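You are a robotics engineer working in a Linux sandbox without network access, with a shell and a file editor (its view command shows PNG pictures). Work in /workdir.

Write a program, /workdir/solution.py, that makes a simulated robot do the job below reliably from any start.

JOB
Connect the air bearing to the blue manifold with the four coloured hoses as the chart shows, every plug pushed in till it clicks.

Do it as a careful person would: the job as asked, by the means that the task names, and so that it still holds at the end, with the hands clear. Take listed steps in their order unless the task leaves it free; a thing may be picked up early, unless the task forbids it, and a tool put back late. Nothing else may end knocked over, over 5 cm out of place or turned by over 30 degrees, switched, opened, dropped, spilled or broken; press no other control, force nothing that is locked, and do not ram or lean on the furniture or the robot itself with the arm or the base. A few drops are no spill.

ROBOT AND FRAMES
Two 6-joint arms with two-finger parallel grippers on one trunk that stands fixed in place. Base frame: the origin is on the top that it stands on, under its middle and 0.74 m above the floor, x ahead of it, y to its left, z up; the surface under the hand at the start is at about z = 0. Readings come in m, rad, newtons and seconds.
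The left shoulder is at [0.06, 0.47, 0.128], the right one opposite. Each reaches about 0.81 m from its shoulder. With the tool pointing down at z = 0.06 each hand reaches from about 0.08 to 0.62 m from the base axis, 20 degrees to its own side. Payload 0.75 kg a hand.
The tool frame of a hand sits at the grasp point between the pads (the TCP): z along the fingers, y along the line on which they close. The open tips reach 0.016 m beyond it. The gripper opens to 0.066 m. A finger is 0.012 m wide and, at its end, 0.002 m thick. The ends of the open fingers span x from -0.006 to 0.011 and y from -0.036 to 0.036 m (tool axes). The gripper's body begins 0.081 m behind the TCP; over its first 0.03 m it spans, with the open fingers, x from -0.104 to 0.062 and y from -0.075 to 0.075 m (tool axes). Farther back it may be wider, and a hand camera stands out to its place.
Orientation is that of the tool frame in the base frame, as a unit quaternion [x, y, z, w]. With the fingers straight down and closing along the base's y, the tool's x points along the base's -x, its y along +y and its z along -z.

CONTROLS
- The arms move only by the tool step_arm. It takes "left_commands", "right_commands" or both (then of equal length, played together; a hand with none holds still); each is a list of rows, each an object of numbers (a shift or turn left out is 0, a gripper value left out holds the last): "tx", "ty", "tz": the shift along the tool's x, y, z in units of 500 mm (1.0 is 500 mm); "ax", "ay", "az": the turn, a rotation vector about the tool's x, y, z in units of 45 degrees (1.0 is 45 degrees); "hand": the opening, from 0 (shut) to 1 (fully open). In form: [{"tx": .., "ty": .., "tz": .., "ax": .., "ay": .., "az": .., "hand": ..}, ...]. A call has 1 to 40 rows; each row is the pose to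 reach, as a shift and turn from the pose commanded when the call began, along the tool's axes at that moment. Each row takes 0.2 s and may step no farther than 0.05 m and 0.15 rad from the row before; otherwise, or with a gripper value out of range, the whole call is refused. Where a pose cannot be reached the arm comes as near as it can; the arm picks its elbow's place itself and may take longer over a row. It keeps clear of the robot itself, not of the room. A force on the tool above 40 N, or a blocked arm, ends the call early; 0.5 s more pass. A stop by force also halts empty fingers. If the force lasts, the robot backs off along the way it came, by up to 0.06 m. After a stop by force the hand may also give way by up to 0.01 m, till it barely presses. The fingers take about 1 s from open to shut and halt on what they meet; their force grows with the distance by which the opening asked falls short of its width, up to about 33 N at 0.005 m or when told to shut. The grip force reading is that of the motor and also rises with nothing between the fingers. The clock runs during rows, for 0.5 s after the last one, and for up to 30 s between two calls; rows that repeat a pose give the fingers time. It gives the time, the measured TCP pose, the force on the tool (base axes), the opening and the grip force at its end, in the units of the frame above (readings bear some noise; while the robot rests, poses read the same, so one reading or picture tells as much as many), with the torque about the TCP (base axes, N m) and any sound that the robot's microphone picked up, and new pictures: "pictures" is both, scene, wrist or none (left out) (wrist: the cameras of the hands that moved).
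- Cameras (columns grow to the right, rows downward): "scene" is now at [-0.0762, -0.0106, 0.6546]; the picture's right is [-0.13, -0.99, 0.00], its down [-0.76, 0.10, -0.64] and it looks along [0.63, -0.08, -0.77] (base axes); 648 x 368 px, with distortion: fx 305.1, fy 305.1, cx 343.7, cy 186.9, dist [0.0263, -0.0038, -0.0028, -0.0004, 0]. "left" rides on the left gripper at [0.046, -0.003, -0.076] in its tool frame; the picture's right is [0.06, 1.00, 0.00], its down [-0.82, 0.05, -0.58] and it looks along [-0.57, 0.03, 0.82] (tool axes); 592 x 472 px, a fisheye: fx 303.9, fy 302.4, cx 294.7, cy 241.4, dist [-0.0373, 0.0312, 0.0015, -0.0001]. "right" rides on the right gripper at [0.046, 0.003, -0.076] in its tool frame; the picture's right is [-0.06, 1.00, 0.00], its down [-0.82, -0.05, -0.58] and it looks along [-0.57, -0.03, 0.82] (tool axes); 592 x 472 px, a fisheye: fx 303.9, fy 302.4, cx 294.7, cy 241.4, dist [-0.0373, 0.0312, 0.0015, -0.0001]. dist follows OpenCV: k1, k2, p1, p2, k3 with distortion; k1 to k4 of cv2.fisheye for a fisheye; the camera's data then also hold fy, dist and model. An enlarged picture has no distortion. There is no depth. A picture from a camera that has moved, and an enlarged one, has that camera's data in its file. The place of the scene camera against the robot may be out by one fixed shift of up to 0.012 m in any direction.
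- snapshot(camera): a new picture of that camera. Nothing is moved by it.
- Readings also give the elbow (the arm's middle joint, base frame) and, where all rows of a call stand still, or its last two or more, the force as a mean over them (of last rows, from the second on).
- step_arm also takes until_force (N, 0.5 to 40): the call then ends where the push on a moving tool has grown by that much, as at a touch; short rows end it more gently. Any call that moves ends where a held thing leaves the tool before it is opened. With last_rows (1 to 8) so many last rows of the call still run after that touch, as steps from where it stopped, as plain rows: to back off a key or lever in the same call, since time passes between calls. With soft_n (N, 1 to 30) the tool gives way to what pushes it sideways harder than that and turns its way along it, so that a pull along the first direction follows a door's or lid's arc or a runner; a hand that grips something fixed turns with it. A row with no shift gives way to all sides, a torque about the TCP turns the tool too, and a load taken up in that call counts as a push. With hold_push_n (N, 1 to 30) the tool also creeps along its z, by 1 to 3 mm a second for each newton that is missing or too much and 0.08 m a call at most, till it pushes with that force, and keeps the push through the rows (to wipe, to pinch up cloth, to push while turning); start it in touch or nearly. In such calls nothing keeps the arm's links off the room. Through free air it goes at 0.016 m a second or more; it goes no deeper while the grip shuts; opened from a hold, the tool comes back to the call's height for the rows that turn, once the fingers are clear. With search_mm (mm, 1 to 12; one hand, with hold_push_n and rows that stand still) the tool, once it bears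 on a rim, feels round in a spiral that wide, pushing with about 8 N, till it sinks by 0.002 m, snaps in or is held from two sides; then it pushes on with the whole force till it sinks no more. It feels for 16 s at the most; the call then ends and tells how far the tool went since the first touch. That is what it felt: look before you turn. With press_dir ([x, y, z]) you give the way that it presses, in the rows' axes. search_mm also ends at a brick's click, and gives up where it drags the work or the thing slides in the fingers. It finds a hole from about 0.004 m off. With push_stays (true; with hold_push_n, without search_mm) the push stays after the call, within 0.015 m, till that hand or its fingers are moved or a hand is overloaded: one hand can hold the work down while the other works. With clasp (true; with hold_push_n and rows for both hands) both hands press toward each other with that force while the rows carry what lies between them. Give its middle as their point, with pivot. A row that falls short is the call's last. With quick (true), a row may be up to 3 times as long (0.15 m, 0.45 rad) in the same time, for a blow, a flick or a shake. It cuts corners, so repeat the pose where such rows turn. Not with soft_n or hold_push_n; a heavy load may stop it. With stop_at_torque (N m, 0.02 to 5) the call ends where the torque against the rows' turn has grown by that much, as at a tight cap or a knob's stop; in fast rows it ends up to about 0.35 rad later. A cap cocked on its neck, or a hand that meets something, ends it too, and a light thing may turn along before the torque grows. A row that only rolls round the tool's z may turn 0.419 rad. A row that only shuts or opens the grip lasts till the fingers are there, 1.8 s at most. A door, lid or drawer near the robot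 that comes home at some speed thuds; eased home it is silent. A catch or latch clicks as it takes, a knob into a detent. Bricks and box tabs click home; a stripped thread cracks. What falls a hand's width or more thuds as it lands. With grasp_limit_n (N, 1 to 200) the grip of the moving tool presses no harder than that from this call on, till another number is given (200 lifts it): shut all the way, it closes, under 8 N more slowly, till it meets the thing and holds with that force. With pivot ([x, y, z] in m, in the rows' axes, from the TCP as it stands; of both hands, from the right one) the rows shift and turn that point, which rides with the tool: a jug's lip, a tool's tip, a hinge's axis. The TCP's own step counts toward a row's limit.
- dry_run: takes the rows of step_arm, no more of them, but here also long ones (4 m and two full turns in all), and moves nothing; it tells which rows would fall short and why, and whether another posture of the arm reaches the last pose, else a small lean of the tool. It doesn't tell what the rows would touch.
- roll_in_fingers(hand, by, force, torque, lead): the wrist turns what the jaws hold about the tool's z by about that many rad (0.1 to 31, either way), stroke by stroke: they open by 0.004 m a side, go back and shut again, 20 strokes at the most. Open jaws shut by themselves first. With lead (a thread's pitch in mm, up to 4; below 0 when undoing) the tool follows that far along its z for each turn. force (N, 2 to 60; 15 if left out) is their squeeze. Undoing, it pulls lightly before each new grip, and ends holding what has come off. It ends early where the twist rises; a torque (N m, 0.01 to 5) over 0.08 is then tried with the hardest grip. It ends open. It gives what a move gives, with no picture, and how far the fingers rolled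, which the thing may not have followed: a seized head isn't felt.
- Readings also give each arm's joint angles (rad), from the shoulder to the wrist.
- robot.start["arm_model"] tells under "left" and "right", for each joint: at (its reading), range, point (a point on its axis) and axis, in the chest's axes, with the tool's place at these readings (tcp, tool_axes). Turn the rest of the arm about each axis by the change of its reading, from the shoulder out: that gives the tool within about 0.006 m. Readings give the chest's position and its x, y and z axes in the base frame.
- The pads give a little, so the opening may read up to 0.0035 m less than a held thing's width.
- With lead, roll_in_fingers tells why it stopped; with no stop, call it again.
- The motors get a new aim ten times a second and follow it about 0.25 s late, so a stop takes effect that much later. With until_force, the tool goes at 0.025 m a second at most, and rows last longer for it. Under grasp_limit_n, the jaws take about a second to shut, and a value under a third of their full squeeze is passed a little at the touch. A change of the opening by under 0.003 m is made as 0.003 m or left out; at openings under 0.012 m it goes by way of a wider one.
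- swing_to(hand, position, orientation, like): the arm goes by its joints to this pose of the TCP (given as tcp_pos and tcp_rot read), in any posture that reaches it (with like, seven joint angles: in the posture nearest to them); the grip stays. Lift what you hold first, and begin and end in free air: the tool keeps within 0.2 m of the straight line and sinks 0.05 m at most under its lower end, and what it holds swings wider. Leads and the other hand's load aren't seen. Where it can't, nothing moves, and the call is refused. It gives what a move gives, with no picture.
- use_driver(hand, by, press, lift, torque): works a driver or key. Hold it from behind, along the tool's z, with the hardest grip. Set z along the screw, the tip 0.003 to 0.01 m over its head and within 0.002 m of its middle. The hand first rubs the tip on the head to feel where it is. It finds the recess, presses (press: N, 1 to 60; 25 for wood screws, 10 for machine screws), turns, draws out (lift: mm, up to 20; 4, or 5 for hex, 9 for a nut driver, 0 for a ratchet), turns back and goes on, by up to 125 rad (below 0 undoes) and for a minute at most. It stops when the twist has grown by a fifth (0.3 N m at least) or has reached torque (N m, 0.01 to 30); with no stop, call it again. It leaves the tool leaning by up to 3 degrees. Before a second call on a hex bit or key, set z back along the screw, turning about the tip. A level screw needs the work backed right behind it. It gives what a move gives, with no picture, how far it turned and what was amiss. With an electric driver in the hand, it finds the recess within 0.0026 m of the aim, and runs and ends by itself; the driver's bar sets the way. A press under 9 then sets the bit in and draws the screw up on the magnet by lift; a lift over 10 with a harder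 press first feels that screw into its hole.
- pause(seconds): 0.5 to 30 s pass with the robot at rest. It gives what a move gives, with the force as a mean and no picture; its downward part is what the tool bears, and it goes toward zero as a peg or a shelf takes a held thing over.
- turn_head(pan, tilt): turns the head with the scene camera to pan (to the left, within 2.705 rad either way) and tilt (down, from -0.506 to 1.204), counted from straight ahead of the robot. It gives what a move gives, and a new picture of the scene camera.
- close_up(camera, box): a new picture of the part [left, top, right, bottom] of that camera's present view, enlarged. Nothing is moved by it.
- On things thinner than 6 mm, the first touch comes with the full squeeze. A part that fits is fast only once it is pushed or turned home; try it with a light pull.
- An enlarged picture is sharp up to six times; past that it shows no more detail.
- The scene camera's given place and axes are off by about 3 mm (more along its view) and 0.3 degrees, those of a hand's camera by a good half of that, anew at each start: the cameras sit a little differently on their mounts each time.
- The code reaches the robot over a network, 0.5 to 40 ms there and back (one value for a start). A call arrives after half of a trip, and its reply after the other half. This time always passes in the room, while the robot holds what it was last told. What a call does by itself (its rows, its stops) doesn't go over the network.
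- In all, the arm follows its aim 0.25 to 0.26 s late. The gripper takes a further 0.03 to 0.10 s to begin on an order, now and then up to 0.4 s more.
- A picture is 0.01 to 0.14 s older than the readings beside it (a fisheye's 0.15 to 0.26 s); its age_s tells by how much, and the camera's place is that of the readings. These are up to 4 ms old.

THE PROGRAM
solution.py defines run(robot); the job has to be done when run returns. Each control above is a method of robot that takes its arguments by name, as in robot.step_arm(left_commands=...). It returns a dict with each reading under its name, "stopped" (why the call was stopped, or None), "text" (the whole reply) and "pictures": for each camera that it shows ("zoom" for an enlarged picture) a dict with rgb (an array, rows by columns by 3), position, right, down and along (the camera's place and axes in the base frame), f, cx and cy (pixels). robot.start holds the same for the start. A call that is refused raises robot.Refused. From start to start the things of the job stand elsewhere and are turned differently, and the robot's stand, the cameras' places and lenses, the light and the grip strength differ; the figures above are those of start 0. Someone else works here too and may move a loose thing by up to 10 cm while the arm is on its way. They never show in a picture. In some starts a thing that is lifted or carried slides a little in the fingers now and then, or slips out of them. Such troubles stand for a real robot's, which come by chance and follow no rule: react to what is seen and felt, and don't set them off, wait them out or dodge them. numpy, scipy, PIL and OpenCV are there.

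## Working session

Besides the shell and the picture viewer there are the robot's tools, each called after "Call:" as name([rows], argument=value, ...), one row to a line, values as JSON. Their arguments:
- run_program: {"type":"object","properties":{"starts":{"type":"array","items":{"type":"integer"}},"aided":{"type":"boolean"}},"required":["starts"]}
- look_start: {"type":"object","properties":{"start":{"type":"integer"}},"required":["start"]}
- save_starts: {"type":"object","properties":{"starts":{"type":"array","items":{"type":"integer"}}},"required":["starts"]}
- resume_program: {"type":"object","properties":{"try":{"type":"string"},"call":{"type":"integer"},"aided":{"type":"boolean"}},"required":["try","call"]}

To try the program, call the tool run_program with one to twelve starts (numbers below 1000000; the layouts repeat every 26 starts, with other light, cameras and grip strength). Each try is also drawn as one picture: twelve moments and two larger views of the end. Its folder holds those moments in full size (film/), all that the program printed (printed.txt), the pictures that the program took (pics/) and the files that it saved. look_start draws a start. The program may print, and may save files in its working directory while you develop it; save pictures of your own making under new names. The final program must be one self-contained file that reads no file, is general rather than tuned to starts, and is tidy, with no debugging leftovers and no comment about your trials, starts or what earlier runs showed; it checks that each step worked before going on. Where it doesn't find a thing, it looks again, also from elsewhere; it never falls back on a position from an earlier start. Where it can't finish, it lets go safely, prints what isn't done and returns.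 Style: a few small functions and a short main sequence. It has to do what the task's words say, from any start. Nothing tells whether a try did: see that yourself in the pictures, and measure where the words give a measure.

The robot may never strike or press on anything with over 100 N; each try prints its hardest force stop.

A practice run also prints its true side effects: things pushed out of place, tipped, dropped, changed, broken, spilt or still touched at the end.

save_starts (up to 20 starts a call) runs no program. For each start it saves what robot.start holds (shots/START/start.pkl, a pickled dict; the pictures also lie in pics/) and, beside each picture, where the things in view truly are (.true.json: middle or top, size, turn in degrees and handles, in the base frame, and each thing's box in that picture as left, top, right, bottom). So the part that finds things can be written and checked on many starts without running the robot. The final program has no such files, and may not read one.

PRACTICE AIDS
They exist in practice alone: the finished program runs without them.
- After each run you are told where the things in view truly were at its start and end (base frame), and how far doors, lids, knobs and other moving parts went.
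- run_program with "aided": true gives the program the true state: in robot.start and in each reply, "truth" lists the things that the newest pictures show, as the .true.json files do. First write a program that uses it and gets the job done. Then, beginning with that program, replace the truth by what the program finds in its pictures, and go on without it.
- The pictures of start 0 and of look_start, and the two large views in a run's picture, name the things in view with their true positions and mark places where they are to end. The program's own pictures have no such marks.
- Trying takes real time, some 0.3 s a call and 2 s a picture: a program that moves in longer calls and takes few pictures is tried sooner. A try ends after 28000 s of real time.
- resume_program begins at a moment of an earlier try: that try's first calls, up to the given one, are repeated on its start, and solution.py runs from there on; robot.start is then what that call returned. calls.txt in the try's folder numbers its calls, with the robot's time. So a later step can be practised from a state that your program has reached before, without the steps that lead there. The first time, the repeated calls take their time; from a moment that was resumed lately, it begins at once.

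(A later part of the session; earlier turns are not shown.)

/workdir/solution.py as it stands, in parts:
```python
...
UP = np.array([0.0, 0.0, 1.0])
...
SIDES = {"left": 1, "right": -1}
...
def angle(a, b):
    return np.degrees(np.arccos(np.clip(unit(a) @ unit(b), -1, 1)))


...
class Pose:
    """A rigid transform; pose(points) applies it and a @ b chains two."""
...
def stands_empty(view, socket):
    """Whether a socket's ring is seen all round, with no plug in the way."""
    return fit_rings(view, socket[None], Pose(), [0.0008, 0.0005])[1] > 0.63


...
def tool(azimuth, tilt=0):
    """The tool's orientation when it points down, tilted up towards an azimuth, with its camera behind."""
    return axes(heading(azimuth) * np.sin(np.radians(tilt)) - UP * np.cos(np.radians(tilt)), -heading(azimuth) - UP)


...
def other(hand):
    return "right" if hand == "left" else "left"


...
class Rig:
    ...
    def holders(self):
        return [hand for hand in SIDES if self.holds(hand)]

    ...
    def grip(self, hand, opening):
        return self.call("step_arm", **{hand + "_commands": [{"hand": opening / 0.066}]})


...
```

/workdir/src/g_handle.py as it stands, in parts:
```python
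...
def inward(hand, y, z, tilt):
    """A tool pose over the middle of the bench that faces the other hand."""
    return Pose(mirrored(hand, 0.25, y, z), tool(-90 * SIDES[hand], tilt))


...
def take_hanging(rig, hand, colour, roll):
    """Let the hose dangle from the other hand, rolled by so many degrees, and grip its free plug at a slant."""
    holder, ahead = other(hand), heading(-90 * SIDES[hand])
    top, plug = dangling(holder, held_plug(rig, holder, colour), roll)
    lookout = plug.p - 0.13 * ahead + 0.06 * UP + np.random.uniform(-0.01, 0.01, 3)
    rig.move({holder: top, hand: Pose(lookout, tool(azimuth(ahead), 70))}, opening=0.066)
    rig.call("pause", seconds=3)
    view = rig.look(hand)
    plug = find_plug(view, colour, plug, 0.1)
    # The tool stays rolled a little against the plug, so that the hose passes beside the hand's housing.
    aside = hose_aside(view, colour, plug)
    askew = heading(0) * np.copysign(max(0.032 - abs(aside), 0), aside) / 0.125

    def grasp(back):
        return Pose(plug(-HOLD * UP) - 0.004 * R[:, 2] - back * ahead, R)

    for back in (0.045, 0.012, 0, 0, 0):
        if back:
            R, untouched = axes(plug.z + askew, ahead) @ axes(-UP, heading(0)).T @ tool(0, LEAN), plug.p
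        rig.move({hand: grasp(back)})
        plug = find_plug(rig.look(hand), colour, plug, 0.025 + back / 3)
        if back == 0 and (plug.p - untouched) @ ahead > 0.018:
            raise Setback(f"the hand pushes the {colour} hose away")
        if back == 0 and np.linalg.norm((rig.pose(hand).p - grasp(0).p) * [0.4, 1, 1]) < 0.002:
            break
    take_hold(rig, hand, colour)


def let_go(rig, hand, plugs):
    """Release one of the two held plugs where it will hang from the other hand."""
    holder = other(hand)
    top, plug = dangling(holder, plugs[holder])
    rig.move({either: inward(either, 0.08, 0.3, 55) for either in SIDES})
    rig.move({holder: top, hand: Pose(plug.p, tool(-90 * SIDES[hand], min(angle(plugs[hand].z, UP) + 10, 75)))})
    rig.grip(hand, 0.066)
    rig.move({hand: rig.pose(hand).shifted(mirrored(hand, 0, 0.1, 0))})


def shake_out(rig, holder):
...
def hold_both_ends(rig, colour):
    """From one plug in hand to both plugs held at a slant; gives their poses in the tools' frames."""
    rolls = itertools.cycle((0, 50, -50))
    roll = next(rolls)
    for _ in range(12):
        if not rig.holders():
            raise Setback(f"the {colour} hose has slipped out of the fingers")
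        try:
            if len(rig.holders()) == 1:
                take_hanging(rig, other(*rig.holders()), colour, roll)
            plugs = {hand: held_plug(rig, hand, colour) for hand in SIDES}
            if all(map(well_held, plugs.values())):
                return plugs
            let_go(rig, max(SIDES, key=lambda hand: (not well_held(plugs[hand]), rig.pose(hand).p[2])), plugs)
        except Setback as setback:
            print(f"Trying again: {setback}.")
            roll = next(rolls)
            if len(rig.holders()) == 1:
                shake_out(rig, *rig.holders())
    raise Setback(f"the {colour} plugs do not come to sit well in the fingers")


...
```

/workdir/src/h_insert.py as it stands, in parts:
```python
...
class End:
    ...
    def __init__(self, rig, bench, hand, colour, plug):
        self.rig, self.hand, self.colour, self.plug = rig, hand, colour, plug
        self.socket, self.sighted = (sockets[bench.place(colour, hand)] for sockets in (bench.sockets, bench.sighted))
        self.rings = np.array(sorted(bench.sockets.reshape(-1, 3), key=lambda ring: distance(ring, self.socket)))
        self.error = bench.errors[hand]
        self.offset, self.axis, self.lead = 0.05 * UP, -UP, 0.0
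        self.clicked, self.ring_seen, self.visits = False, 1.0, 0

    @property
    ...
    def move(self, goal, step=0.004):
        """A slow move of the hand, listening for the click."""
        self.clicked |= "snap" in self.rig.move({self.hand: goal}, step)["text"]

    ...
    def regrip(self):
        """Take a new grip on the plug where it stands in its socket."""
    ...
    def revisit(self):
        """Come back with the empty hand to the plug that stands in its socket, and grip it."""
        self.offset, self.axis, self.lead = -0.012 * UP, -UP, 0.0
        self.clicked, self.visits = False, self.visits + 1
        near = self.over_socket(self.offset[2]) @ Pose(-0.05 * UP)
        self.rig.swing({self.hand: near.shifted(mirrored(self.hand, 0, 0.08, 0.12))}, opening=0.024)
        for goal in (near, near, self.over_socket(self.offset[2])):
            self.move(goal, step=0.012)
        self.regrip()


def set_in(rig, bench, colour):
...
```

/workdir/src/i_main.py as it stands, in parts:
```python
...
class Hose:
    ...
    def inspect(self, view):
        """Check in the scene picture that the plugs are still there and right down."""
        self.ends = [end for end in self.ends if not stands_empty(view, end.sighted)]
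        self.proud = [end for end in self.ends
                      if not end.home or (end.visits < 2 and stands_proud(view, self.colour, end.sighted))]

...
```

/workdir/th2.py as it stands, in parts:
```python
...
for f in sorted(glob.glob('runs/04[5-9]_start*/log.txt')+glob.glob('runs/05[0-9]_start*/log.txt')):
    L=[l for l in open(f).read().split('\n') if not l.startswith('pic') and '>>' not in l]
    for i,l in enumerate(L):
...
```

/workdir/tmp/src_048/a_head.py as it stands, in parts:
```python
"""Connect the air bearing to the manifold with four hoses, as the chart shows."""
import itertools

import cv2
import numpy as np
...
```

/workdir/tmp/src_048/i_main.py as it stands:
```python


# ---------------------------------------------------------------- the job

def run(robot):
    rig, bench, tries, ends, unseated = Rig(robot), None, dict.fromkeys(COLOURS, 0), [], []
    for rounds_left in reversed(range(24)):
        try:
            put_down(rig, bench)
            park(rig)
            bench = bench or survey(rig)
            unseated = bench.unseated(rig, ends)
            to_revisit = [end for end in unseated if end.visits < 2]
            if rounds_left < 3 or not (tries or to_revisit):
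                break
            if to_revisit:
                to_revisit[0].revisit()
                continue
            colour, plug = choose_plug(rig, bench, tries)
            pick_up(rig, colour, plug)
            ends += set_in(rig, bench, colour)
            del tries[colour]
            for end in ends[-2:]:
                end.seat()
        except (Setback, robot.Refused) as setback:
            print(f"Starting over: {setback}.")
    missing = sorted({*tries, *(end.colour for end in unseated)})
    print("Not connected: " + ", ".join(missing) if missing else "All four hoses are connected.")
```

```bash
cd /workdir && sed -i "s/and '>>' not in l\]/and '>>' not in l and 'fit_plug' not in l]/" th2.py && python3 th2.py 2>&1 | tail -120
```

```text
aside [-34.   -26.35 -21.     2.    22.    24.    60.  ]
f [ 9.23  9.76 10.26 11.97 14.54 15.46 16.66]
045_start1006    61 red    r hl  94 roll  1 x  -10 back   30 drop  237 z  0.27  0.09  9.00 as   -2 F  12 n 1 the red plug is not wh
045_start1006    92 red    r hl  95 roll -1 x   75 back   36 drop  184 z -0.14  0.33  0.29 as   16 F  16 n 3 True 47 8.7
045_start1006   111 red    l hl  46 roll -1 x   33 back   25 drop  188 z -0.35  0.11 -0.06 as    0 F  17 n 3 True 48 9.9
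045_start1012    37 red    r hl  89 roll  0 x   44 back   80 drop  176 z -0.06  0.19  0.21 as    0 F  13 n 3 the hand pushes the re
045_start1012    98 red    r hl  91 roll -1 x   64 back   32 drop  219 z -0.23  0.18  0.17 as    8 F  17 n 4 True 49 8.2
045_start1012   118 red    l hl  48 roll -1 x   24 back   51 drop  156 z -0.52  0.01  0.11 as  -25 F  14 n 3 True 47 8.3
045_start1012   242 yellow r hl  46 roll  0 x  -24 back   71 drop  160 z -0.11  0.20  0.29 as  -20 F  12 n 5 False 47 3.6
045_start1014   161 yellow l hl  91 roll  0 x  -37 back   78 drop  160 z  0.03  0.26  0.27 as    5 F  12 n 5 False 46 3.2
045_start1014   369 blue   r hl  99 roll  1 x  -42 back   92 drop  213 z -0.38 -0.02  0.00 as   16 F  13 n 3 True 48 11.1
045_start1014   389 blue   l hl  48 roll  1 x  -58 back   42 drop  159 z -0.15 -0.07 -0.53 as  -31 F  13 n 3 the hand pushes the bl
045_start1014   423 blue   l hl  49 roll -1 x   51 back   38 drop  173 z  0.45  0.12  0.09 as   14 F  14 n 3 True 46 8.4
045_start1016   213 yellow r hl  47 roll  0 x   39 back   61 drop  141 z -0.03  0.35  0.32 as   22 F  13 n 5 False 47 4.5
045_start1016   234 yellow r hl  47 roll  0 x   40 back   61 drop  139 z -0.04  0.35  0.33 as   22 F  13 n 5 False 46 4.9
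045_start1016   663 green  l hl  95 roll  0 x  -31 back   78 drop  167 z  0.02  0.28  0.28 as    4 F  11 n 5 False 45 5.6
045_start1026    31 red    r hl  88 roll  0 x   36 back   74 drop  182 z -0.01  0.19  0.19 as   -7 F  14 n 5 False 45 2.3
045_start1026   191 yellow r hl  47 roll  0 x    8 back   67 drop  163 z  0.12  0.31  0.38 as   24 F  10 n 3 False 52 10.5
045_start1026   490 green  l hl  87 roll  0 x   42 back   69 drop  157 z -0.08  0.26  0.24 as   -4 F  12 n 5 False 46 4.2
045_start1051    35 red    r hl  90 roll  0 x   50 back   70 drop  163 z -0.12  0.21  0.21 as    2 F  15 n 5 False 48 5.7
045_start1054    36 red    r hl  91 roll  0 x   36 back   63 drop  150 z -0.15  0.20  0.17 as    0 F  14 n 5 False 45 4.7
045_start1054   393 blue   r hl  85 roll  0 x  -55 back   71 drop  150 z -0.01  0.24  0.20 as    2 F  11 n 5 False 45 4.7
045_start1054   432 blue   r hl  46 roll  0 x   -4 back   63 drop  157 z -0.08  0.32  0.30 as   12 F  11 n 5 False 45 5.1
046_start2000    53 red    l hl  44 roll  0 x   27 back   57 drop  140 z -0.05  0.25  0.28 as   14 F  13 n 5 False 97 -6.4
046_start2002   338 blue   r hl  90 roll  0 x   59 back   75 drop  166 z -0.10  0.27  0.24 as    2 F  14 n 5 False 97 -1.8
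046_start2002   357 blue   l hl  91 roll  0 x  -26 back   28 drop  120 z  0.11  0.27  0.28 as  -18 F  14 n 5 False 47 0.9
046_start2003   477 green  l hl  86 roll  0 x   43 back   84 drop  139 z -0.11  0.24  0.29 as   -6 F  14 n 5 False 84 -3.6
046_start2005    34 red    r hl  91 roll  0 x   56 back   75 drop  153 z -0.12  0.26  0.28 as    1 F  14 n 3 the hand pushes the re
046_start2005    66 red    r hl  93 roll  1 x  -24 back   98 drop  185 z  0.23  0.11  0.06 as  -23 F  13 n 5 True 50 10.5
046_start2005    87 red    l hl  50 roll  1 x  -26 back   43 drop  185 z  0.05  0.09  0.23 as  -47 F  14 n 4 True 48 11.3
046_start2007   338 blue   r hl  85 roll  0 x  -48 back   65 drop  169 z -0.01  0.25  0.24 as    4 F  11 n 5 False 44 5.3
046_start2011   517 green  r hl  47 roll  0 x   15 back   61 drop  162 z  0.03  0.18  0.20 as   20 F  12 n 5 False 42 4.1
046_start2011   537 green  r hl  47 roll  0 x   16 back   63 drop  161 z  0.07  0.24  0.26 as   24 F  12 n 5 False 44 3.0
046_start2019   477 green  r hl  51 roll  0 x   20 back   61 drop  163 z  0.08  0.22  0.23 as   20 F  12 n 5 False 45 2.2
046_start2020   323 blue   r hl  88 roll  0 x   54 back   75 drop  137 z -0.14  0.24  0.27 as    2 F  12 n 5 False 48 5.6
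046_start2023   349 blue   l hl  45 roll  0 x  -16 back   53 drop  141 z  0.00  0.29  0.31 as  -18 F  12 n 5 False 46 4.0
047_start1       77 red    r hl  95 roll  1 x  -74 back   34 drop  240 z  0.17  0.27  0.38 as   10 F  10 n 5 True 45 6.4
047_start1       99 red    l hl  44 roll  1 x  -31 back   56 drop  156 z  0.39  0.08 -0.08 as   20 F  13 n 3 True 47 9.6
047_start1      225 yellow l hl  89 roll  0 x  -52 back   71 drop  130 z  0.04  0.22  0.26 as    0 F  12 n 3 the yellow plug is not
047_start1      257 yellow l hl  90 roll  1 x  -62 back   51 drop  190 z -0.09  0.27  0.30 as   12 F  10 n 3 True 48 9.7
047_start1      275 yellow r hl  48 roll  1 x  -55 back   64 drop  176 z  0.31 -0.35 -0.39 as    6 F  18 n 5 False 54 4.1
047_start1      296 yellow r hl  48 roll  1 x  -56 back   58 drop  179 z  0.36 -0.17 -0.23 as   10 F  15 n 3 True 48 6.8
047_start1      600 green  l hl  89 roll  0 x  -49 back   69 drop  128 z  0.05  0.22  0.24 as   -2 F  14 n 5 False 50 0.3
047_start10     387 blue   r hl  94 roll  1 x  -56 back   43 drop  216 z  0.18  0.37  0.33 as   11 F  10 n 3 True 44 9.8
047_start10     406 blue   l hl  43 roll  1 x  -24 back   57 drop  154 z  0.49 -0.06 -0.08 as   32 F  14 n 3 True 46 8.3
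047_start10     531 green  l hl  95 roll  0 x  -52 back   72 drop  158 z  0.05  0.21  0.24 as    1 F  10 n 5 False 47 4.8
047_start11      52 red    r hl  91 roll  0 x   51 back   76 drop  162 z -0.12  0.21  0.23 as    0 F  14 n 5 False 47 3.3
047_start11      71 red    l hl  47 roll  0 x  -27 back   54 drop  158 z  0.03  0.24  0.27 as  -15 F  12 n 5 False 46 4.4
047_start11     388 blue   l hl  48 roll  0 x    5 back   56 drop  159 z  0.13  0.25  0.26 as   16 F  16 n 5 False 67 -1.0
047_start11     554 green  r hl  48 roll  0 x   27 back   63 drop  160 z  0.03  0.26  0.28 as   20 F  12 n 5 False 47 5.6
047_start11     574 green  r hl  49 roll  0 x   25 back   62 drop  162 z  0.00  0.27  0.28 as   16 F  12 n 5 False 47 5.7
047_start13     484 red    r hl  83 roll  0 x  -46 back   73 drop  148 z -0.06  0.23  0.26 as  -12 F  12 n 5 False 47 5.8
047_start13     523 red    r hl  47 roll  0 x  -16 back   69 drop  155 z -0.09  0.30  0.30 as   -9 F  12 n 5 False 47 3.6
047_start14     519 green  r hl  49 roll  0 x  -19 back   64 drop  149 z -0.09  0.07  0.22 as  -16 F  13 n 5 False 43 5.5
047_start14     563 green  r hl  47 roll  1 x  -61 back   23 drop  165 z  0.11  0.27  0.24 as  -20 F  12 n 3 True 47 9.5
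047_start3       34 red    r hl  91 roll  0 x   55 back   79 drop  152 z -0.10  0.26  0.26 as    4 F  12 n 3 the hand pushes the re
047_start3       66 red    r hl  92 roll  1 x  -24 back   93 drop  195 z  0.21  0.07  0.06 as  -21 F  13 n 3 True 47 9.4
047_start3       86 red    l hl  46 roll  1 x  -36 back   54 drop  178 z  0.28  0.15  0.19 as  -16 F  11 n 3 True 46 8.1
047_start4       30 red    r hl  89 roll  0 x   56 back   79 drop  128 z -0.14  0.27  0.29 as    4 F  14 n 3 the hand pushes the re
047_start4       61 red    r hl  92 roll  1 x  -20 back  109 drop  171 z  0.24  0.14  0.08 as  -23 F  11 n 3 True 48 11.3
047_start4       85 red    l hl  46 roll -1 x   26 back   14 drop  173 z -0.37  0.01 -0.09 as   -6 F  18 n 5 True 49 8.6
047_start4      107 red    r hl  49 roll -1 x    7 back   45 drop  179 z -0.35  0.13  0.27 as    5 F  13 n 4 True 48 9.4
047_start4      270 yellow r hl  48 roll  1 x  -32 back   19 drop  167 z  0.25  0.17  0.17 as  -14 F  14 n 3 True 48 9.2
047_start5      490 green  r hl  47 roll  0 x  -31 back   47 drop  159 z -0.06  0.14  0.19 as  -30 F  12 n 5 False 47 4.3
047_start7       58 red    l hl  46 roll  1 x  -45 back   55 drop  162 z  0.32  0.04  0.07 as   -2 F  13 n 4 True 48 10.2
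047_start9       33 red    r hl  85 roll  0 x   45 back   72 drop  161 z  0.00  0.15  0.20 as    7 F  14 n 5 False 51 4.0
047_start9       78 red    r hl  86 roll  1 x  -12 back   92 drop  191 z  0.43  0.16  0.14 as   -8 F  11 n 3 True 47 9.2
047_start9       96 red    l hl  46 roll  1 x  -50 back   47 drop  169 z  0.18  0.31  0.33 as  -22 F  15 n 5 False 90 -7.7
047_start9      117 red    l hl  47 roll  1 x  -52 back   46 drop  169 z  0.18  0.30  0.34 as  -22 F  12 n 5 True 47 7.1
047_start9      446 blue   r hl  47 roll  1 x  -46 back   41 drop  192 z  0.34  0.26  0.26 as    7 F  11 n 3 True 44 9.1
048_start0      421 green  l hl  84 roll  0 x  -35 back   76 drop  166 z  0.06  0.28  0.25 as    8 F  12 n 5 False 47 3.9
048_start0      573 blue   r hl  88 roll  0 x   66 back   66 drop  153 z  0.02  0.31  0.31 as   15 F  14 n 3 the hand pushes the bl
048_start0      605 blue   r hl  91 roll  1 x   -7 back  101 drop  198 z  0.34 -0.00 -0.09 as  -11 F  14 n 3 True 49 9.9
048_start0      624 blue   l hl  49 roll  1 x  -27 back   58 drop  162 z  0.16  0.18  0.28 as  -24 F  11 n 3 True 47 8.9
048_start0      644 blue   r hl  46 roll  1 x  -34 back   54 drop  172 z  0.23  0.15  0.14 as  -12 F  13 n 3 True 48 8.4
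048_start12     277 blue   l hl  46 roll  0 x   19 back   57 drop  151 z  0.01  0.28  0.24 as   21 F  12 n 5 False 45 3.3
048_start19     293 blue   l hl  45 roll  0 x   28 back   49 drop  158 z -0.07  0.25  0.29 as   18 F  13 n 5 False 47 0.7
048_start21     242 blue   r hl  91 roll  0 x   51 back   74 drop  185 z -0.06  0.22  0.23 as    1 F  12 n 5 False 48 4.7
048_start21     442 green  r hl  47 roll  0 x  -25 back   57 drop  164 z -0.09  0.25  0.28 as  -18 F  12 n 5 False 46 4.3
048_start22     102 yellow l hl  91 roll  0 x  -49 back   66 drop  144 z -0.04  0.25  0.24 as    0 F  13 n 3 the hand pushes the ye
048_start22     547 yellow r hl  48 roll  0 x  -27 back   61 drop  161 z  0.06  0.26  0.31 as    2 F  12 n 5 False 45 4.1
048_start25     437 red    r hl 103 roll  0 x   52 back   66 drop  151 z -0.03  0.23  0.26 as   16 F  13 n 5 False 48 3.9
048_start8      569 red    r hl  94 roll  0 x  -67 back   60 drop  173 z -0.51 -0.16 -0.36 as  -18 F  24 n 5 False 87 -4.0
048_start8      590 red    l hl  81 roll  0 x -100 back   65 drop  211 z -0.26  0.21  0.09 as   14 F  15 n 5 False 92 5.9
048_start8      610 red    r hl  92 roll  0 x   -4 back  103 drop  215 z  0.06  0.23  0.49 as  -18 F  10 n 5 False 32 7.7
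048_start8      679 red    r hl  46 roll  1 x  -65 back   25 drop  217 z  0.85  0.23  0.25 as   18 F  10 n 5 True 46 9.0
048_start8      790 red    l hl  44 roll  0 x    6 back -164 drop   18 z -0.82  0.17  9.00 as   -2 F   0 n 0 a move was stopped (st
048_start8      819 red    l hl  44 roll  1 x   17 back   -4 drop  207 z  0.18  0.14  0.62 as   -1 F  14 n 5 False 44 5.9
048_start8      872 red    l hl  44 roll -1 x   18 back  -24 drop  212 z -0.70  0.12  0.14 as   -3 F  26 n 5 the hand pushes the re
049_start15      49 red    l hl  46 roll  0 x  -17 back   54 drop  160 z -0.05  0.25  0.25 as  -15 F  12 n 5 False 46 4.4
049_start15     205 yellow r hl  45 roll  0 x   22 back   61 drop  153 z  0.04  0.30  0.29 as   22 F  12 n 5 False 47 4.8
049_start18      36 red    r hl  85 roll  0 x  -38 back   67 drop  122 z -0.06  0.29  0.30 as  -10 F  13 n 5 False 47 4.4
049_start19     100 red    l hl  46 roll  0 x    5 back   53 drop  160 z -0.18  0.22  0.28 as    0 F  12 n 5 False 46 5.0
049_start24     188 yellow r hl  46 roll  0 x  -30 back   57 drop  157 z -0.01  0.09  0.28 as  -22 F  12 n 5 False 47 5.6
049_start24     209 yellow r hl  47 roll  0 x  -25 back   68 drop  161 z -0.08  0.27  0.30 as  -18 F  12 n 5 False 48 5.6
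049_start25      48 red    l hl  46 roll  0 x   22 back   61 drop  157 z  0.04  0.24  0.26 as   18 F  11 n 5 False 46 5.7
049_start25     464 blue   l hl  44 roll  0 x   19 back   64 drop  159 z  0.02  0.22  0.27 as   15 F  11 n 5 False 46 4.0
049_start25     742 green  r hl  76 roll  0 x  -21 back   53 drop  132 z -0.04  0.22  0.26 as  -18 F  11 n 5 False 47 5.8
049_start26      59 red    r hl  95 roll  0 x   53 back   85 drop  166 z -0.11  0.26  0.23 as    1 F  14 n 5 False 77 -0.8
049_start26     252 red    r hl  51 roll  0 x   19 back   28 drop  179 z -0.26  0.09  0.58 as  -16 F  15 n 5 False 46 15.5
049_start26     421 yellow l hl  68 roll  0 x   57 back   77 drop  157 z -0.04  0.25  0.26 as   -5 F  14 n 5 False 49 2.7
049_start27     190 yellow l hl  86 roll  0 x  -49 back   71 drop  131 z  0.03  0.26  0.28 as    0 F  11 n 3 the hand pushes the ye
049_start27     222 yellow l hl  88 roll  1 x  -64 back   51 drop  186 z -0.12  0.15  0.28 as   12 F  10 n 3 True 47 8.5
049_start27     241 yellow r hl  47 roll  1 x  -65 back   39 drop  180 z  0.23  0.18 -0.06 as   -6 F  16 n 5 False 82 3.7
049_start27     263 yellow r hl  48 roll  1 x  -66 back   49 drop  180 z  0.24 -0.28 -0.45 as   -2 F  26 n 5 True 48 7.1
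049_start27     881 blue   r hl  89 roll  0 x  -79 back   97 drop  225 z -0.27  0.12 -0.12 as    2 F  14 n 4 False 55 9.4
049_start27    1304 green  r hl  50 roll  0 x  -27 back   53 drop  197 z -0.16  0.27  9.00 as    0 F  11 n 1 the green plug is not 
049_start27    1336 green  r hl  53 roll  1 x  -62 back   22 drop  215 z  0.16  0.24  0.20 as    0 F  14 n 5 True 47 8.0
049_start27    1357 green  l hl  46 roll  1 x  -34 back   60 drop  149 z  0.38  0.36  0.37 as    8 F   9 n 5 False 45 5.2
049_start27    1379 green  l hl  46 roll  1 x  -34 back   64 drop  157 z  0.43  0.28  0.28 as   14 F  10 n 3 True 46 9.0
049_start28     252 yellow l hl  94 roll  0 x   61 back   85 drop  164 z -0.01  0.28  0.29 as   -4 F  13 n 5 False 46 3.9
049_start28     780 green  r hl  47 roll  0 x   -5 back   62 drop  142 z -0.10  0.32  0.31 as  -21 F  14 n 5 False 46 2.3
049_start8       75 red    r hl  91 roll  0 x  -75 back   34 drop  165 z -0.25  0.20  0.23 as  -12 F  15 n 5 False 49 6.9
049_start8      113 red    r hl  47 roll  0 x  -27 back   57 drop  177 z -0.32  0.18  0.07 as  -73 F  16 n 3 the hand pushes the re
049_start8      178 red    r hl  47 roll -1 x   15 back   30 drop  204 z -0.33 -0.06 -0.35 as  -21 F  16 n 3 the hand pushes the re
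049_start8      212 red    r hl  47 roll  0 x  -25 back   49 drop  200 z -0.34  0.19  0.07 as  -74 F  15 n 3 False 63 8.4
049_start8      231 red    r hl  48 roll  0 x  -25 back   52 drop  198 z -0.35  0.06 -0.04 as  -82 F  17 n 3 the hand pushes the re
049_start8      265 red    r hl  48 roll  1 x  -58 back   22 drop  206 z -0.13  0.28  0.26 as  -67 F  12 n 5 True 49 9.6
049_start8      385 yellow l hl  89 roll  0 x   34 back   67 drop  152 z -0.05  0.18  0.19 as    2 F  14 n 5 False 50 5.8
049_start8      552 blue   l hl  48 roll  0 x  -38 back   62 drop  156 z -0.07  0.23  0.24 as  -16 F  12 n 5 False 46 3.5
```

```bash
cd /workdir && cat runs/049_start27/printed.txt | head -50; grep -n "" runs/049_start27/log.txt | awk -F'[:= ]' '{print}' | sed -n '/t=26[0-9]\./,/t=40[0-9]\./p' | grep -v "pic " | cut -c1-200 | head -70
```

```text
t=198 Trying again: the hand pushes the yellow hose away.
t=278 Trying again: a move was stopped (stopped in row 8 (right hand): the force on the tool passed its limit at 40 N (the readings are from after the stop); the commanded pose is now the measured one).
t=282 Trying again: a move was stopped (stopped in row 3 (right hand): the force on the tool passed its limit at 40 N (the readings are from after the stop); the commanded pose is now the measured one).
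t=284 Trying again: a move was stopped (stopped in row 4 (right hand): the force on the tool passed its limit at 40 N (the readings are from after the stop); the commanded pose is now the measured one).
t=286 Trying again: a move was stopped (stopped in row 4 (right hand): the force on the tool passed its limit at 40 N (the readings are from after the stop); the commanded pose is now the measured one).
t=287 Trying again: a move was stopped (stopped in row 4 (right hand): the force on the tool passed its limit at 40 N (the readings are from after the stop); the commanded pose is now the measured one).
t=289 Trying again: a move was stopped (stopped in row 4 (right hand): the force on the tool passed its limit at 40 N (the readings are from after the stop); the commanded pose is now the measured one).
t=318 Trying again: the yellow plug is not where it was expected.
t=348 Trying again: the yellow plug is not where it was expected.
t=352 Looking: DROP right [ 0.251 -0.222  0.458]
t=356 Starting over: slip.
t=367 Starting over: the yellow hose is not in view.
t=376 Starting over: the yellow hose is not in view.
t=384 Starting over: the yellow hose is not in view.
t=419 Trying again: the blue plug is not where it was expected.
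t=446 Trying again: the blue plug is not where it was expected.
t=475 Trying again: the blue plug is not where it was expected.
t=482 Looking: DROP left [0.249 0.22  0.46 ]
t=486 Starting over: slip.
t=520 Trying again: the blue plug is not where it was expected.
t=548 Trying again: the blue plug is not where it was expected.
t=576 Trying again: the blue plug is not where it was expected.
t=604 Trying again: the blue plug is not where it was expected.
t=631 Trying again: the blue plug is not where it was expected.
t=659 Trying again: the blue plug is not where it was expected.
t=687 Trying again: the blue plug is not where it was expected.
t=714 Trying again: the blue plug is not where it was expected.
t=742 Trying again: the blue plug is not where it was expected.
t=770 Trying again: the blue plug is not where it was expected.
t=798 Trying again: the blue plug is not where it was expected.
t=826 Trying again: the blue plug is not where it was expected.
t=849 Starting over: the blue plugs do not come to sit well in the fingers.
t=981 Trying again: the blue plug's socket is not in view.
t=1255 Looking: PULLED green right True
t=1265 Looking: EMPTY socket green ['left']
t=1265 Looking: revisit green left
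t=1309 Trying again: the green plug is not where it was expected.
t=1528 Starting over: the yellow hose is not in view.
t=1536 Starting over: the yellow hose is not in view.
t=1544 Starting over: the yellow hose is not in view.
t=1552 Starting over: the yellow hose is not in view.
t=1554 Not connected: yellow
368:t=260.9 r [ 0.247 -0.017  0.249] err [ 0.6  7.1 -2.2] 0.3° F [6.6, 9.6, -1.2] op 0.0661 q [ 1.75  0.61 -1.97]
370:    held_plug left p [6.5 0.  6.2] z [0.737 0.024 0.676] lean 48 above 9.0 ok True
371:t=263.4 l [0.25  0.149 0.407] err [ 0.3 -0.6  0.1] 0.6° F [-4.4, 9.4, -10.7] op 0.0144 q [ 0.11  2.12 -1.39]
372:t=263.4 r [ 0.179 -0.015  0.29 ] err [-1.  -4.3 -8.3] 0.7° F [1.0, -0.7, -6.0] op 0.0661 q [ 1.24  0.42 -1.37]
374:    find_plug [0.184 0.1   0.227] [ 0.239 -0.281 -0.929] moved [ -5. -15. -20.]
375:    hose_aside -2
376:t=269.1 r [0.183 0.053 0.246] err [ 0.4 -1.8  9.9] 0.9° F [-4.0, -12.4, -5.5] op 0.0661 q [ 0.17  1.08 -0.32]
378:    find_plug [0.207 0.095 0.222] [ 0.177 -0.451 -0.875] moved [23. -5. -5.]
379:t=270.4 r [0.205 0.086 0.232] err [-1.2  1.7  0.9] 0.3° F [-7.1, -20.2, -9.3] op 0.0661 q [ 0.18  1.52 -0.29]
381:    find_plug [0.203 0.099 0.227] [ 0.228 -0.412 -0.882] moved [-5.  4.  5.]
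382:t=271.5 r [0.203 0.103 0.242] err [1.5 2.5 5.6] 0.8° F [-1.7, -3.5, 1.4] op 0.0661 q [ 0.18  1.65 -0.25]
384:    find_plug [0.2   0.098 0.231] [ 0.17  -0.476 -0.863] moved [-2. -1.  4.]
385:t=272.6 r [0.2   0.101 0.223] err [  0.7   1.7 -17.2] 1.5° F [7.1, 24.5, 6.9] op 0.0661 q [ 0.16  1.62 -0.24]
387:    find_plug [0.198 0.102 0.227] [ 0.165 -0.455 -0.875] moved [-2.  4. -4.]
388:t=273.7 r [0.198 0.101 0.241] err [ 0.8 -2.5  4.2] 0.2° F [-3.0, -10.6, -7.5] op 0.0661 q [ 0.17  1.66 -0.24]
390:    find_plug [0.195 0.103 0.234] [ 0.153 -0.44  -0.885] moved [-3.  1.  6.]
391:    grip right 0.0144 32.7
393:    held_plug left p [7.2 0.1 5.8] z [0.737 0.021 0.676] lean 47 above 9.2 ok True
395:    held_plug right p [ 3.5 -0.7  6.7] z [ 0.742 -0.048  0.669] lean 48 above 7.1 ok True
396:   >> step_arm ['stopped in row 8 (right hand): the force on the tool passed its limit at 40 N (the readings are from after the stop); the commanded pose is now the measured one']
397:Trying again: a move was stopped (stopped in row 8 (right hand): the force on the tool passed its limit at 40 N (the readings are from after the stop); the commanded pose is now the measured one).
398:t=279.8 r [0.252 0.012 0.266] err [ -2.8   0.3 -13.7] 2.4° F [-7.2, -9.3, -17.7] op 0.0144 q [ 0.4   1.31 -0.49]
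400:    held_plug left p [4.4 0.2 8.4] z [0.959 0.004 0.282] lean 74 above 6.6 ok False
402:    held_plug right p [ 3.2 -0.9  6.4] z [ 0.741 -0.043  0.67 ] lean 48 above 6.7 ok True
403:   >> step_arm ['stopped in row 3 (right hand): the force on the tool passed its limit at 40 N (the readings are from after the stop); the commanded pose is now the measured one']
404:Trying again: a move was stopped (stopped in row 3 (right hand): the force on the tool passed its limit at 40 N (the readings are from after the stop); the commanded pose is now the measured one).
406:    held_plug left p [5.  0.4 6.8] z [ 0.963 -0.007  0.269] lean 74 above 6.6 ok False
408:    held_plug right p [ 2.9 -1.1  5.2] z [ 0.742 -0.048  0.669] lean 48 above 5.7 ok False
409:   >> step_arm ['stopped in row 4 (right hand): the force on the tool passed its limit at 40 N (the readings are from after the stop); the commanded pose is now the measured one']
410:Trying again: a move was stopped (stopped in row 4 (right hand): the force on the tool passed its limit at 40 N (the readings are from after the stop); the commanded pose is now the measured one).
412:    held_plug left p [4.  0.6 6.4] z [ 1.    -0.015 -0.028] lean 92 above 3.8 ok False
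414:    held_plug right p [ 3.3 -0.7  6.2] z [ 0.74  -0.042  0.671] lean 48 above 6.6 ok True
415:   >> step_arm ['stopped in row 4 (right hand): the force on the tool passed its limit at 40 N (the readings are from after the stop); the commanded pose is now the measured one']
416:Trying again: a move was stopped (stopped in row 4 (right hand): the force on the tool passed its limit at 40 N (the readings are from after the stop); the commanded pose is now the measured one).
418:    held_plug left p [2.  0.3 7.4] z [ 0.937 -0.027 -0.348] lean 110 above -0.7 ok False
420:    held_plug right p [ 3.4 -0.9  6.1] z [ 0.738 -0.04   0.673] lean 48 above 6.7 ok True
421:   >> step_arm ['stopped in row 4 (right hand): the force on the tool passed its limit at 40 N (the readings are from after the stop); the commanded pose is now the measured one']
422:Trying again: a move was stopped (stopped in row 4 (right hand): the force on the tool passed its limit at 40 N (the readings are from after the stop); the commanded pose is now the measured one).
424:    held_plug left p [1.4 0.4 8.2] z [ 0.91  -0.001 -0.415] lean 115 above -2.2 ok False
426:    held_plug right p [ 3.5 -1.   6.5] z [ 0.741 -0.038  0.67 ] lean 48 above 7.0 ok True
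427:   >> step_arm ['stopped in row 4 (right hand): the force on the tool passed its limit at 40 N (the readings are from after the stop); the commanded pose is now the measured one']
428:Trying again: a move was stopped (stopped in row 4 (right hand): the force on the tool passed its limit at 40 N (the readings are from after the stop); the commanded pose is now the measured one).
429:t=290.4 l [0.235 0.135 0.33 ] err [ 1.1 -4.2 -0.5] 0.4° F [5.3, -6.2, 2.9] op 0.0 q [ 0.89  1.04 -1.18]
430:t=292.9 r [ 0.254 -0.22   0.454] err [ 4.  -0.3 -5.6] 1.0° F [-1.1, 2.1, -6.5] op 0.0144 q [ 1.33  1.36 -1.27]
431:t=292.9 l [0.249 0.15  0.301] err [-0.6  0.2  0.6] 0.6° F [6.2, -4.5, 3.8] op 0.0 q [ 0.99  0.97 -1.29]
432:t=296.1 r [ 0.251 -0.221  0.46 ] err [ 1.4 -0.9 -0.2] 0.3° F [-0.2, -1.4, -6.1] op 0.0144 q [1.33 1.36 0.3 ]
433:t=299.4 r [ 0.248 -0.22   0.463] err [-1.7  0.   2.8] 0.7° F [-2.0, 0.2, -5.7] op 0.0144 q [1.33 1.35 1.87]
434:t=302.5 r [ 0.248 -0.22   0.463] err [-1.9 -0.2  3.2] 0.3° F [-0.9, -0.8, -2.0] op 0.0144 q [1.33 1.36 0.32]
435:t=305.8 r [ 0.251 -0.22   0.462] err [ 0.6 -0.3  2. ] 0.4° F [3.5, -0.7, 5.4] op 0.0144 q [ 1.33  1.36 -1.27]
436:    shake_out right
438:    held_plug right p [ 3.  -1.1  6.8] z [ 0.741 -0.027  0.671] lean 48 above 6.8 ok True
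439:t=314.7 r [ 0.249 -0.148  0.406] err [-0.5  2.  -1.5] 0.7° F [-4.4, -7.0, -11.1] op 0.0144 q [0.11 2.11 0.34]
440:t=314.7 l [0.307 0.027 0.301] err [-0.5  2.8  2.6] 0.5° F [-5.0, 5.8, -1.6] op 0.0657 q [ 1.27  0.74 -1.49]
442:Trying again: the yellow plug is not where it was expected.
443:t=319.6 l [0.309 0.103 0.299] err [ 2.  -3.4 -3. ] 0.4° F [6.9, -5.8, 2.2] op 0.0657 q [ 1.3   0.91 -1.58]
444:t=322.7 r [ 0.252 -0.221  0.46 ] err [ 1.5 -1.2 -0.5] 0.7° F [5.1, 2.9, 4.6] op 0.0144 q [ 1.32  1.35 -1.26]
445:t=322.7 l [0.252 0.152 0.302] err [1.5 1.9 2.1] 0.8° F [6.6, -3.6, 1.2] op 0.0657 q [ 1.    0.96 -1.31]
446:t=326.0 r [ 0.25  -0.221  0.46 ] err [ 0.3 -0.8  0.1] 0.6° F [5.8, -0.2, 5.3] op 0.0144 q [1.34 1.36 0.29]
447:t=329.4 r [ 0.25  -0.221  0.46 ] err [ 0.1 -0.8 -0.2] 0.4° F [4.7, -1.0, 2.4] op 0.0144 q [1.34 1.36 1.87]
448:t=332.7 r [ 0.249 -0.219  0.458] err [-1.4  0.6 -2.2] 0.9° F [-5.8, -0.7, -7.2] op 0.0144 q [1.32 1.36 0.32]
449:t=336.0 r [ 0.25 -0.22  0.46] err [ 0.3  0.4 -0.5] 0.4° F [-0.2, -2.0, -3.8] op 0.0144 q [ 1.32  1.35 -1.26]
450:    shake_out right
452:    held_plug right p [ 3.9 -1.2  6.4] z [ 0.712 -0.004  0.702] lean 45 above 7.3 ok True
453:t=344.5 r [ 0.25  -0.148  0.41 ] err [-0.4  1.9  2.7] 0.8° F [-7.8, -11.7, -17.0] op 0.0144 q [ 0.1   2.13 -0.53]
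454:t=344.5 l [0.248 0.052 0.304] err [-1.3  2.3 -0.1] 0.4° F [-4.1, 7.2, -2.0] op 0.0657 q [ 1.25  0.68 -1.44]
456:Trying again: the yellow plug is not where it was expected.
457:t=349.4 l [0.248 0.128 0.304] err [ 0.2 -3.4 -1. ] 0.2° F [5.5, -6.5, 1.3] op 0.0657 q [ 1.26  0.87 -1.52]
458:t=352.1 r [ 0.251 -0.222  0.458] err [ 1.  -1.9 -1.9] 0.2° F [5.6, 2.3, 5.4] op 0.0144 q [ 1.33  1.36 -1.27]
459:t=352.1 l [0.248 0.15  0.295] err [-1.6 -0.1 -4.8] 0.6° F [0.5, -1.6, -5.5] op 0.0657 q [ 1.    0.96 -1.31]
460:Looking: DROP right [ 0.251 -0.222  0.458]
```

```bash
cd /workdir && cp -r src tmp/src_049 && python3 - <<'E'
import re
p='src/g_handle.py'; s=open(p).read()
s=s.replace("""        if back == 0 and (plug.p - untouched) @ ahead > 0.018:
""","""        if plug.z @ ahead < -0.25 or (back == 0 and (plug.p - untouched) @ ahead > 0.018):
""")
s=s.replace("""    rig.move({either: inward(either, 0.08, 0.3, 55) for either in SIDES})
    rig.move({holder: top, hand: Pose(plug.p, tool(-90 * SIDES[hand], min(angle(plugs[hand].z, UP) + 10, 75)))})
    rig.grip(hand, 0.066)
""","""    try:
        rig.move({either: inward(either, 0.08, 0.3, 55) for either in SIDES})
        rig.move({holder: top, hand: Pose(plug.p, tool(-90 * SIDES[hand], min(angle(plugs[hand].z, UP) + 10, 75)))})
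    finally:
        rig.grip(hand, 0.066)
""")
s=s.replace("""    rolls = itertools.cycle((0, 50, -50))
    roll = next(rolls)
""","""    roll, rolls = 0, itertools.cycle((50, -50, 0))
""")
s=s.replace("""                take_hanging(rig, other(*rig.holders()), colour, roll)
""","""                take_hanging(rig, other(*rig.holders()), colour, roll)
                roll = 0
""")
open(p,'w').write(s)
p='src/h_insert.py'; s=open(p).read()
s=s.replace("""        self.clicked, self.ring_seen, self.visits = False, 1.0, 0
""","""        self.clicked, self.ring_seen, self.visits, self.misses = False, 1.0, 0, 0
""")
s=s.replace("""        self.clicked, self.visits = False, self.visits + 1
""","""        self.clicked, self.visits, self.misses = False, self.visits + 1, self.misses + 1
""")
s=s.replace("""            self.move(goal, step=0.012)
        self.regrip()
""","""            self.move(goal, step=0.012)
        self.regrip()
        self.misses = 0
""")
open(p,'w').write(s)
p='src/i_main.py'; s=open(p).read()
s=s.replace("""if not stands_empty(view, end.sighted)]""","""if end.misses < 2 and not stands_empty(view, end.sighted)]""")
open(p,'w').write(s)
E
diff -r tmp/src_049 src; awk 'length>120{print FILENAME": "FNR}' src/*.py; ./mk.sh; grep -c "DROP\|PULLED" solution.py
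```

```text
diff -r tmp/src_049/g_handle.py src/g_handle.py
115c115
<         if back == 0 and (plug.p - untouched) @ ahead > 0.018:
---
>         if plug.z @ ahead < -0.25 or (back == 0 and (plug.p - untouched) @ ahead > 0.018):
126,128c126,130
<     rig.move({either: inward(either, 0.08, 0.3, 55) for either in SIDES})
<     rig.move({holder: top, hand: Pose(plug.p, tool(-90 * SIDES[hand], min(angle(plugs[hand].z, UP) + 10, 75)))})
<     rig.grip(hand, 0.066)
---
>     try:
>         rig.move({either: inward(either, 0.08, 0.3, 55) for either in SIDES})
>         rig.move({holder: top, hand: Pose(plug.p, tool(-90 * SIDES[hand], min(angle(plugs[hand].z, UP) + 10, 75)))})
>     finally:
>         rig.grip(hand, 0.066)
143,144c145
<     rolls = itertools.cycle((0, 50, -50))
<     roll = next(rolls)
---
>     roll, rolls = 0, itertools.cycle((50, -50, 0))
150a152
>                 roll = 0
diff -r tmp/src_049/h_insert.py src/h_insert.py
14c14
<         self.clicked, self.ring_seen, self.visits = False, 1.0, 0
---
>         self.clicked, self.ring_seen, self.visits, self.misses = False, 1.0, 0, 0
177c177
<         self.clicked, self.visits = False, self.visits + 1
---
>         self.clicked, self.visits, self.misses = False, self.visits + 1, self.misses + 1
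182a183
>         self.misses = 0
diff -r tmp/src_049/i_main.py src/i_main.py
17c17
<         self.ends = [end for end in self.ends if not stands_empty(view, end.sighted)]
---
>         self.ends = [end for end in self.ends if end.misses < 2 and not stands_empty(view, end.sighted)]
0
```

```bash
cd /workdir && python3 - <<'E'
p='src/g_handle.py'; s=open(p).read()
s=s.replace("""    roll, rolls = 0, itertools.cycle((50, -50, 0))
""","""    failures = 0
""")
s=s.replace("""                take_hanging(rig, other(*rig.holders()), colour, roll)
                roll = 0
""","""                take_hanging(rig, other(*rig.holders()), colour, roll=(0, 50, -50)[failures % 3])
                failures = 0
""")
s=s.replace("""            roll = next(rolls)
""","""            failures += 1
""")
open(p,'w').write(s)
p='src/a_head.py'; s=open(p).read()
s=s.replace("import itertools\n\n","")
open(p,'w').write(s)
E
grep -n itertools src/*.py exp/dbg.py; head -8 src/a_head.py; sed -n '/^def hold_both_ends/,/^def release/p' src/g_handle.py; ./mk.sh; python3 -m pyflakes solution.py 2>&1 | head
```

```text
"""Connect the air bearing to the manifold with four hoses, as the chart shows."""
import cv2
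import numpy as np
from scipy.optimize import least_squares, linear_sum_assignment
from scipy.spatial.transform import Rotation

UP = np.array([0.0, 0.0, 1.0])
SOCKET_Z, PITCH = 0.0365, 0.042
def hold_both_ends(rig, colour):
    """From one plug in hand to both plugs held at a slant; gives their poses in the tools' frames."""
    failures = 0
    for _ in range(12):
        if not rig.holders():
            raise Setback(f"the {colour} hose has slipped out of the fingers")
        try:
            if len(rig.holders()) == 1:
                take_hanging(rig, other(*rig.holders()), colour, roll=(0, 50, -50)[failures % 3])
                failures = 0
            plugs = {hand: held_plug(rig, hand, colour) for hand in SIDES}
            if all(map(well_held, plugs.values())):
                return plugs
            let_go(rig, max(SIDES, key=lambda hand: (not well_held(plugs[hand]), rig.pose(hand).p[2])), plugs)
        except Setback as setback:
            print(f"Trying again: {setback}.")
            failures += 1
            if len(rig.holders()) == 1:
                shake_out(rig, *rig.holders())
    raise Setback(f"the {colour} plugs do not come to sit well in the fingers")


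def release(rig, hands):
python3.13: No module named pyflakes
```

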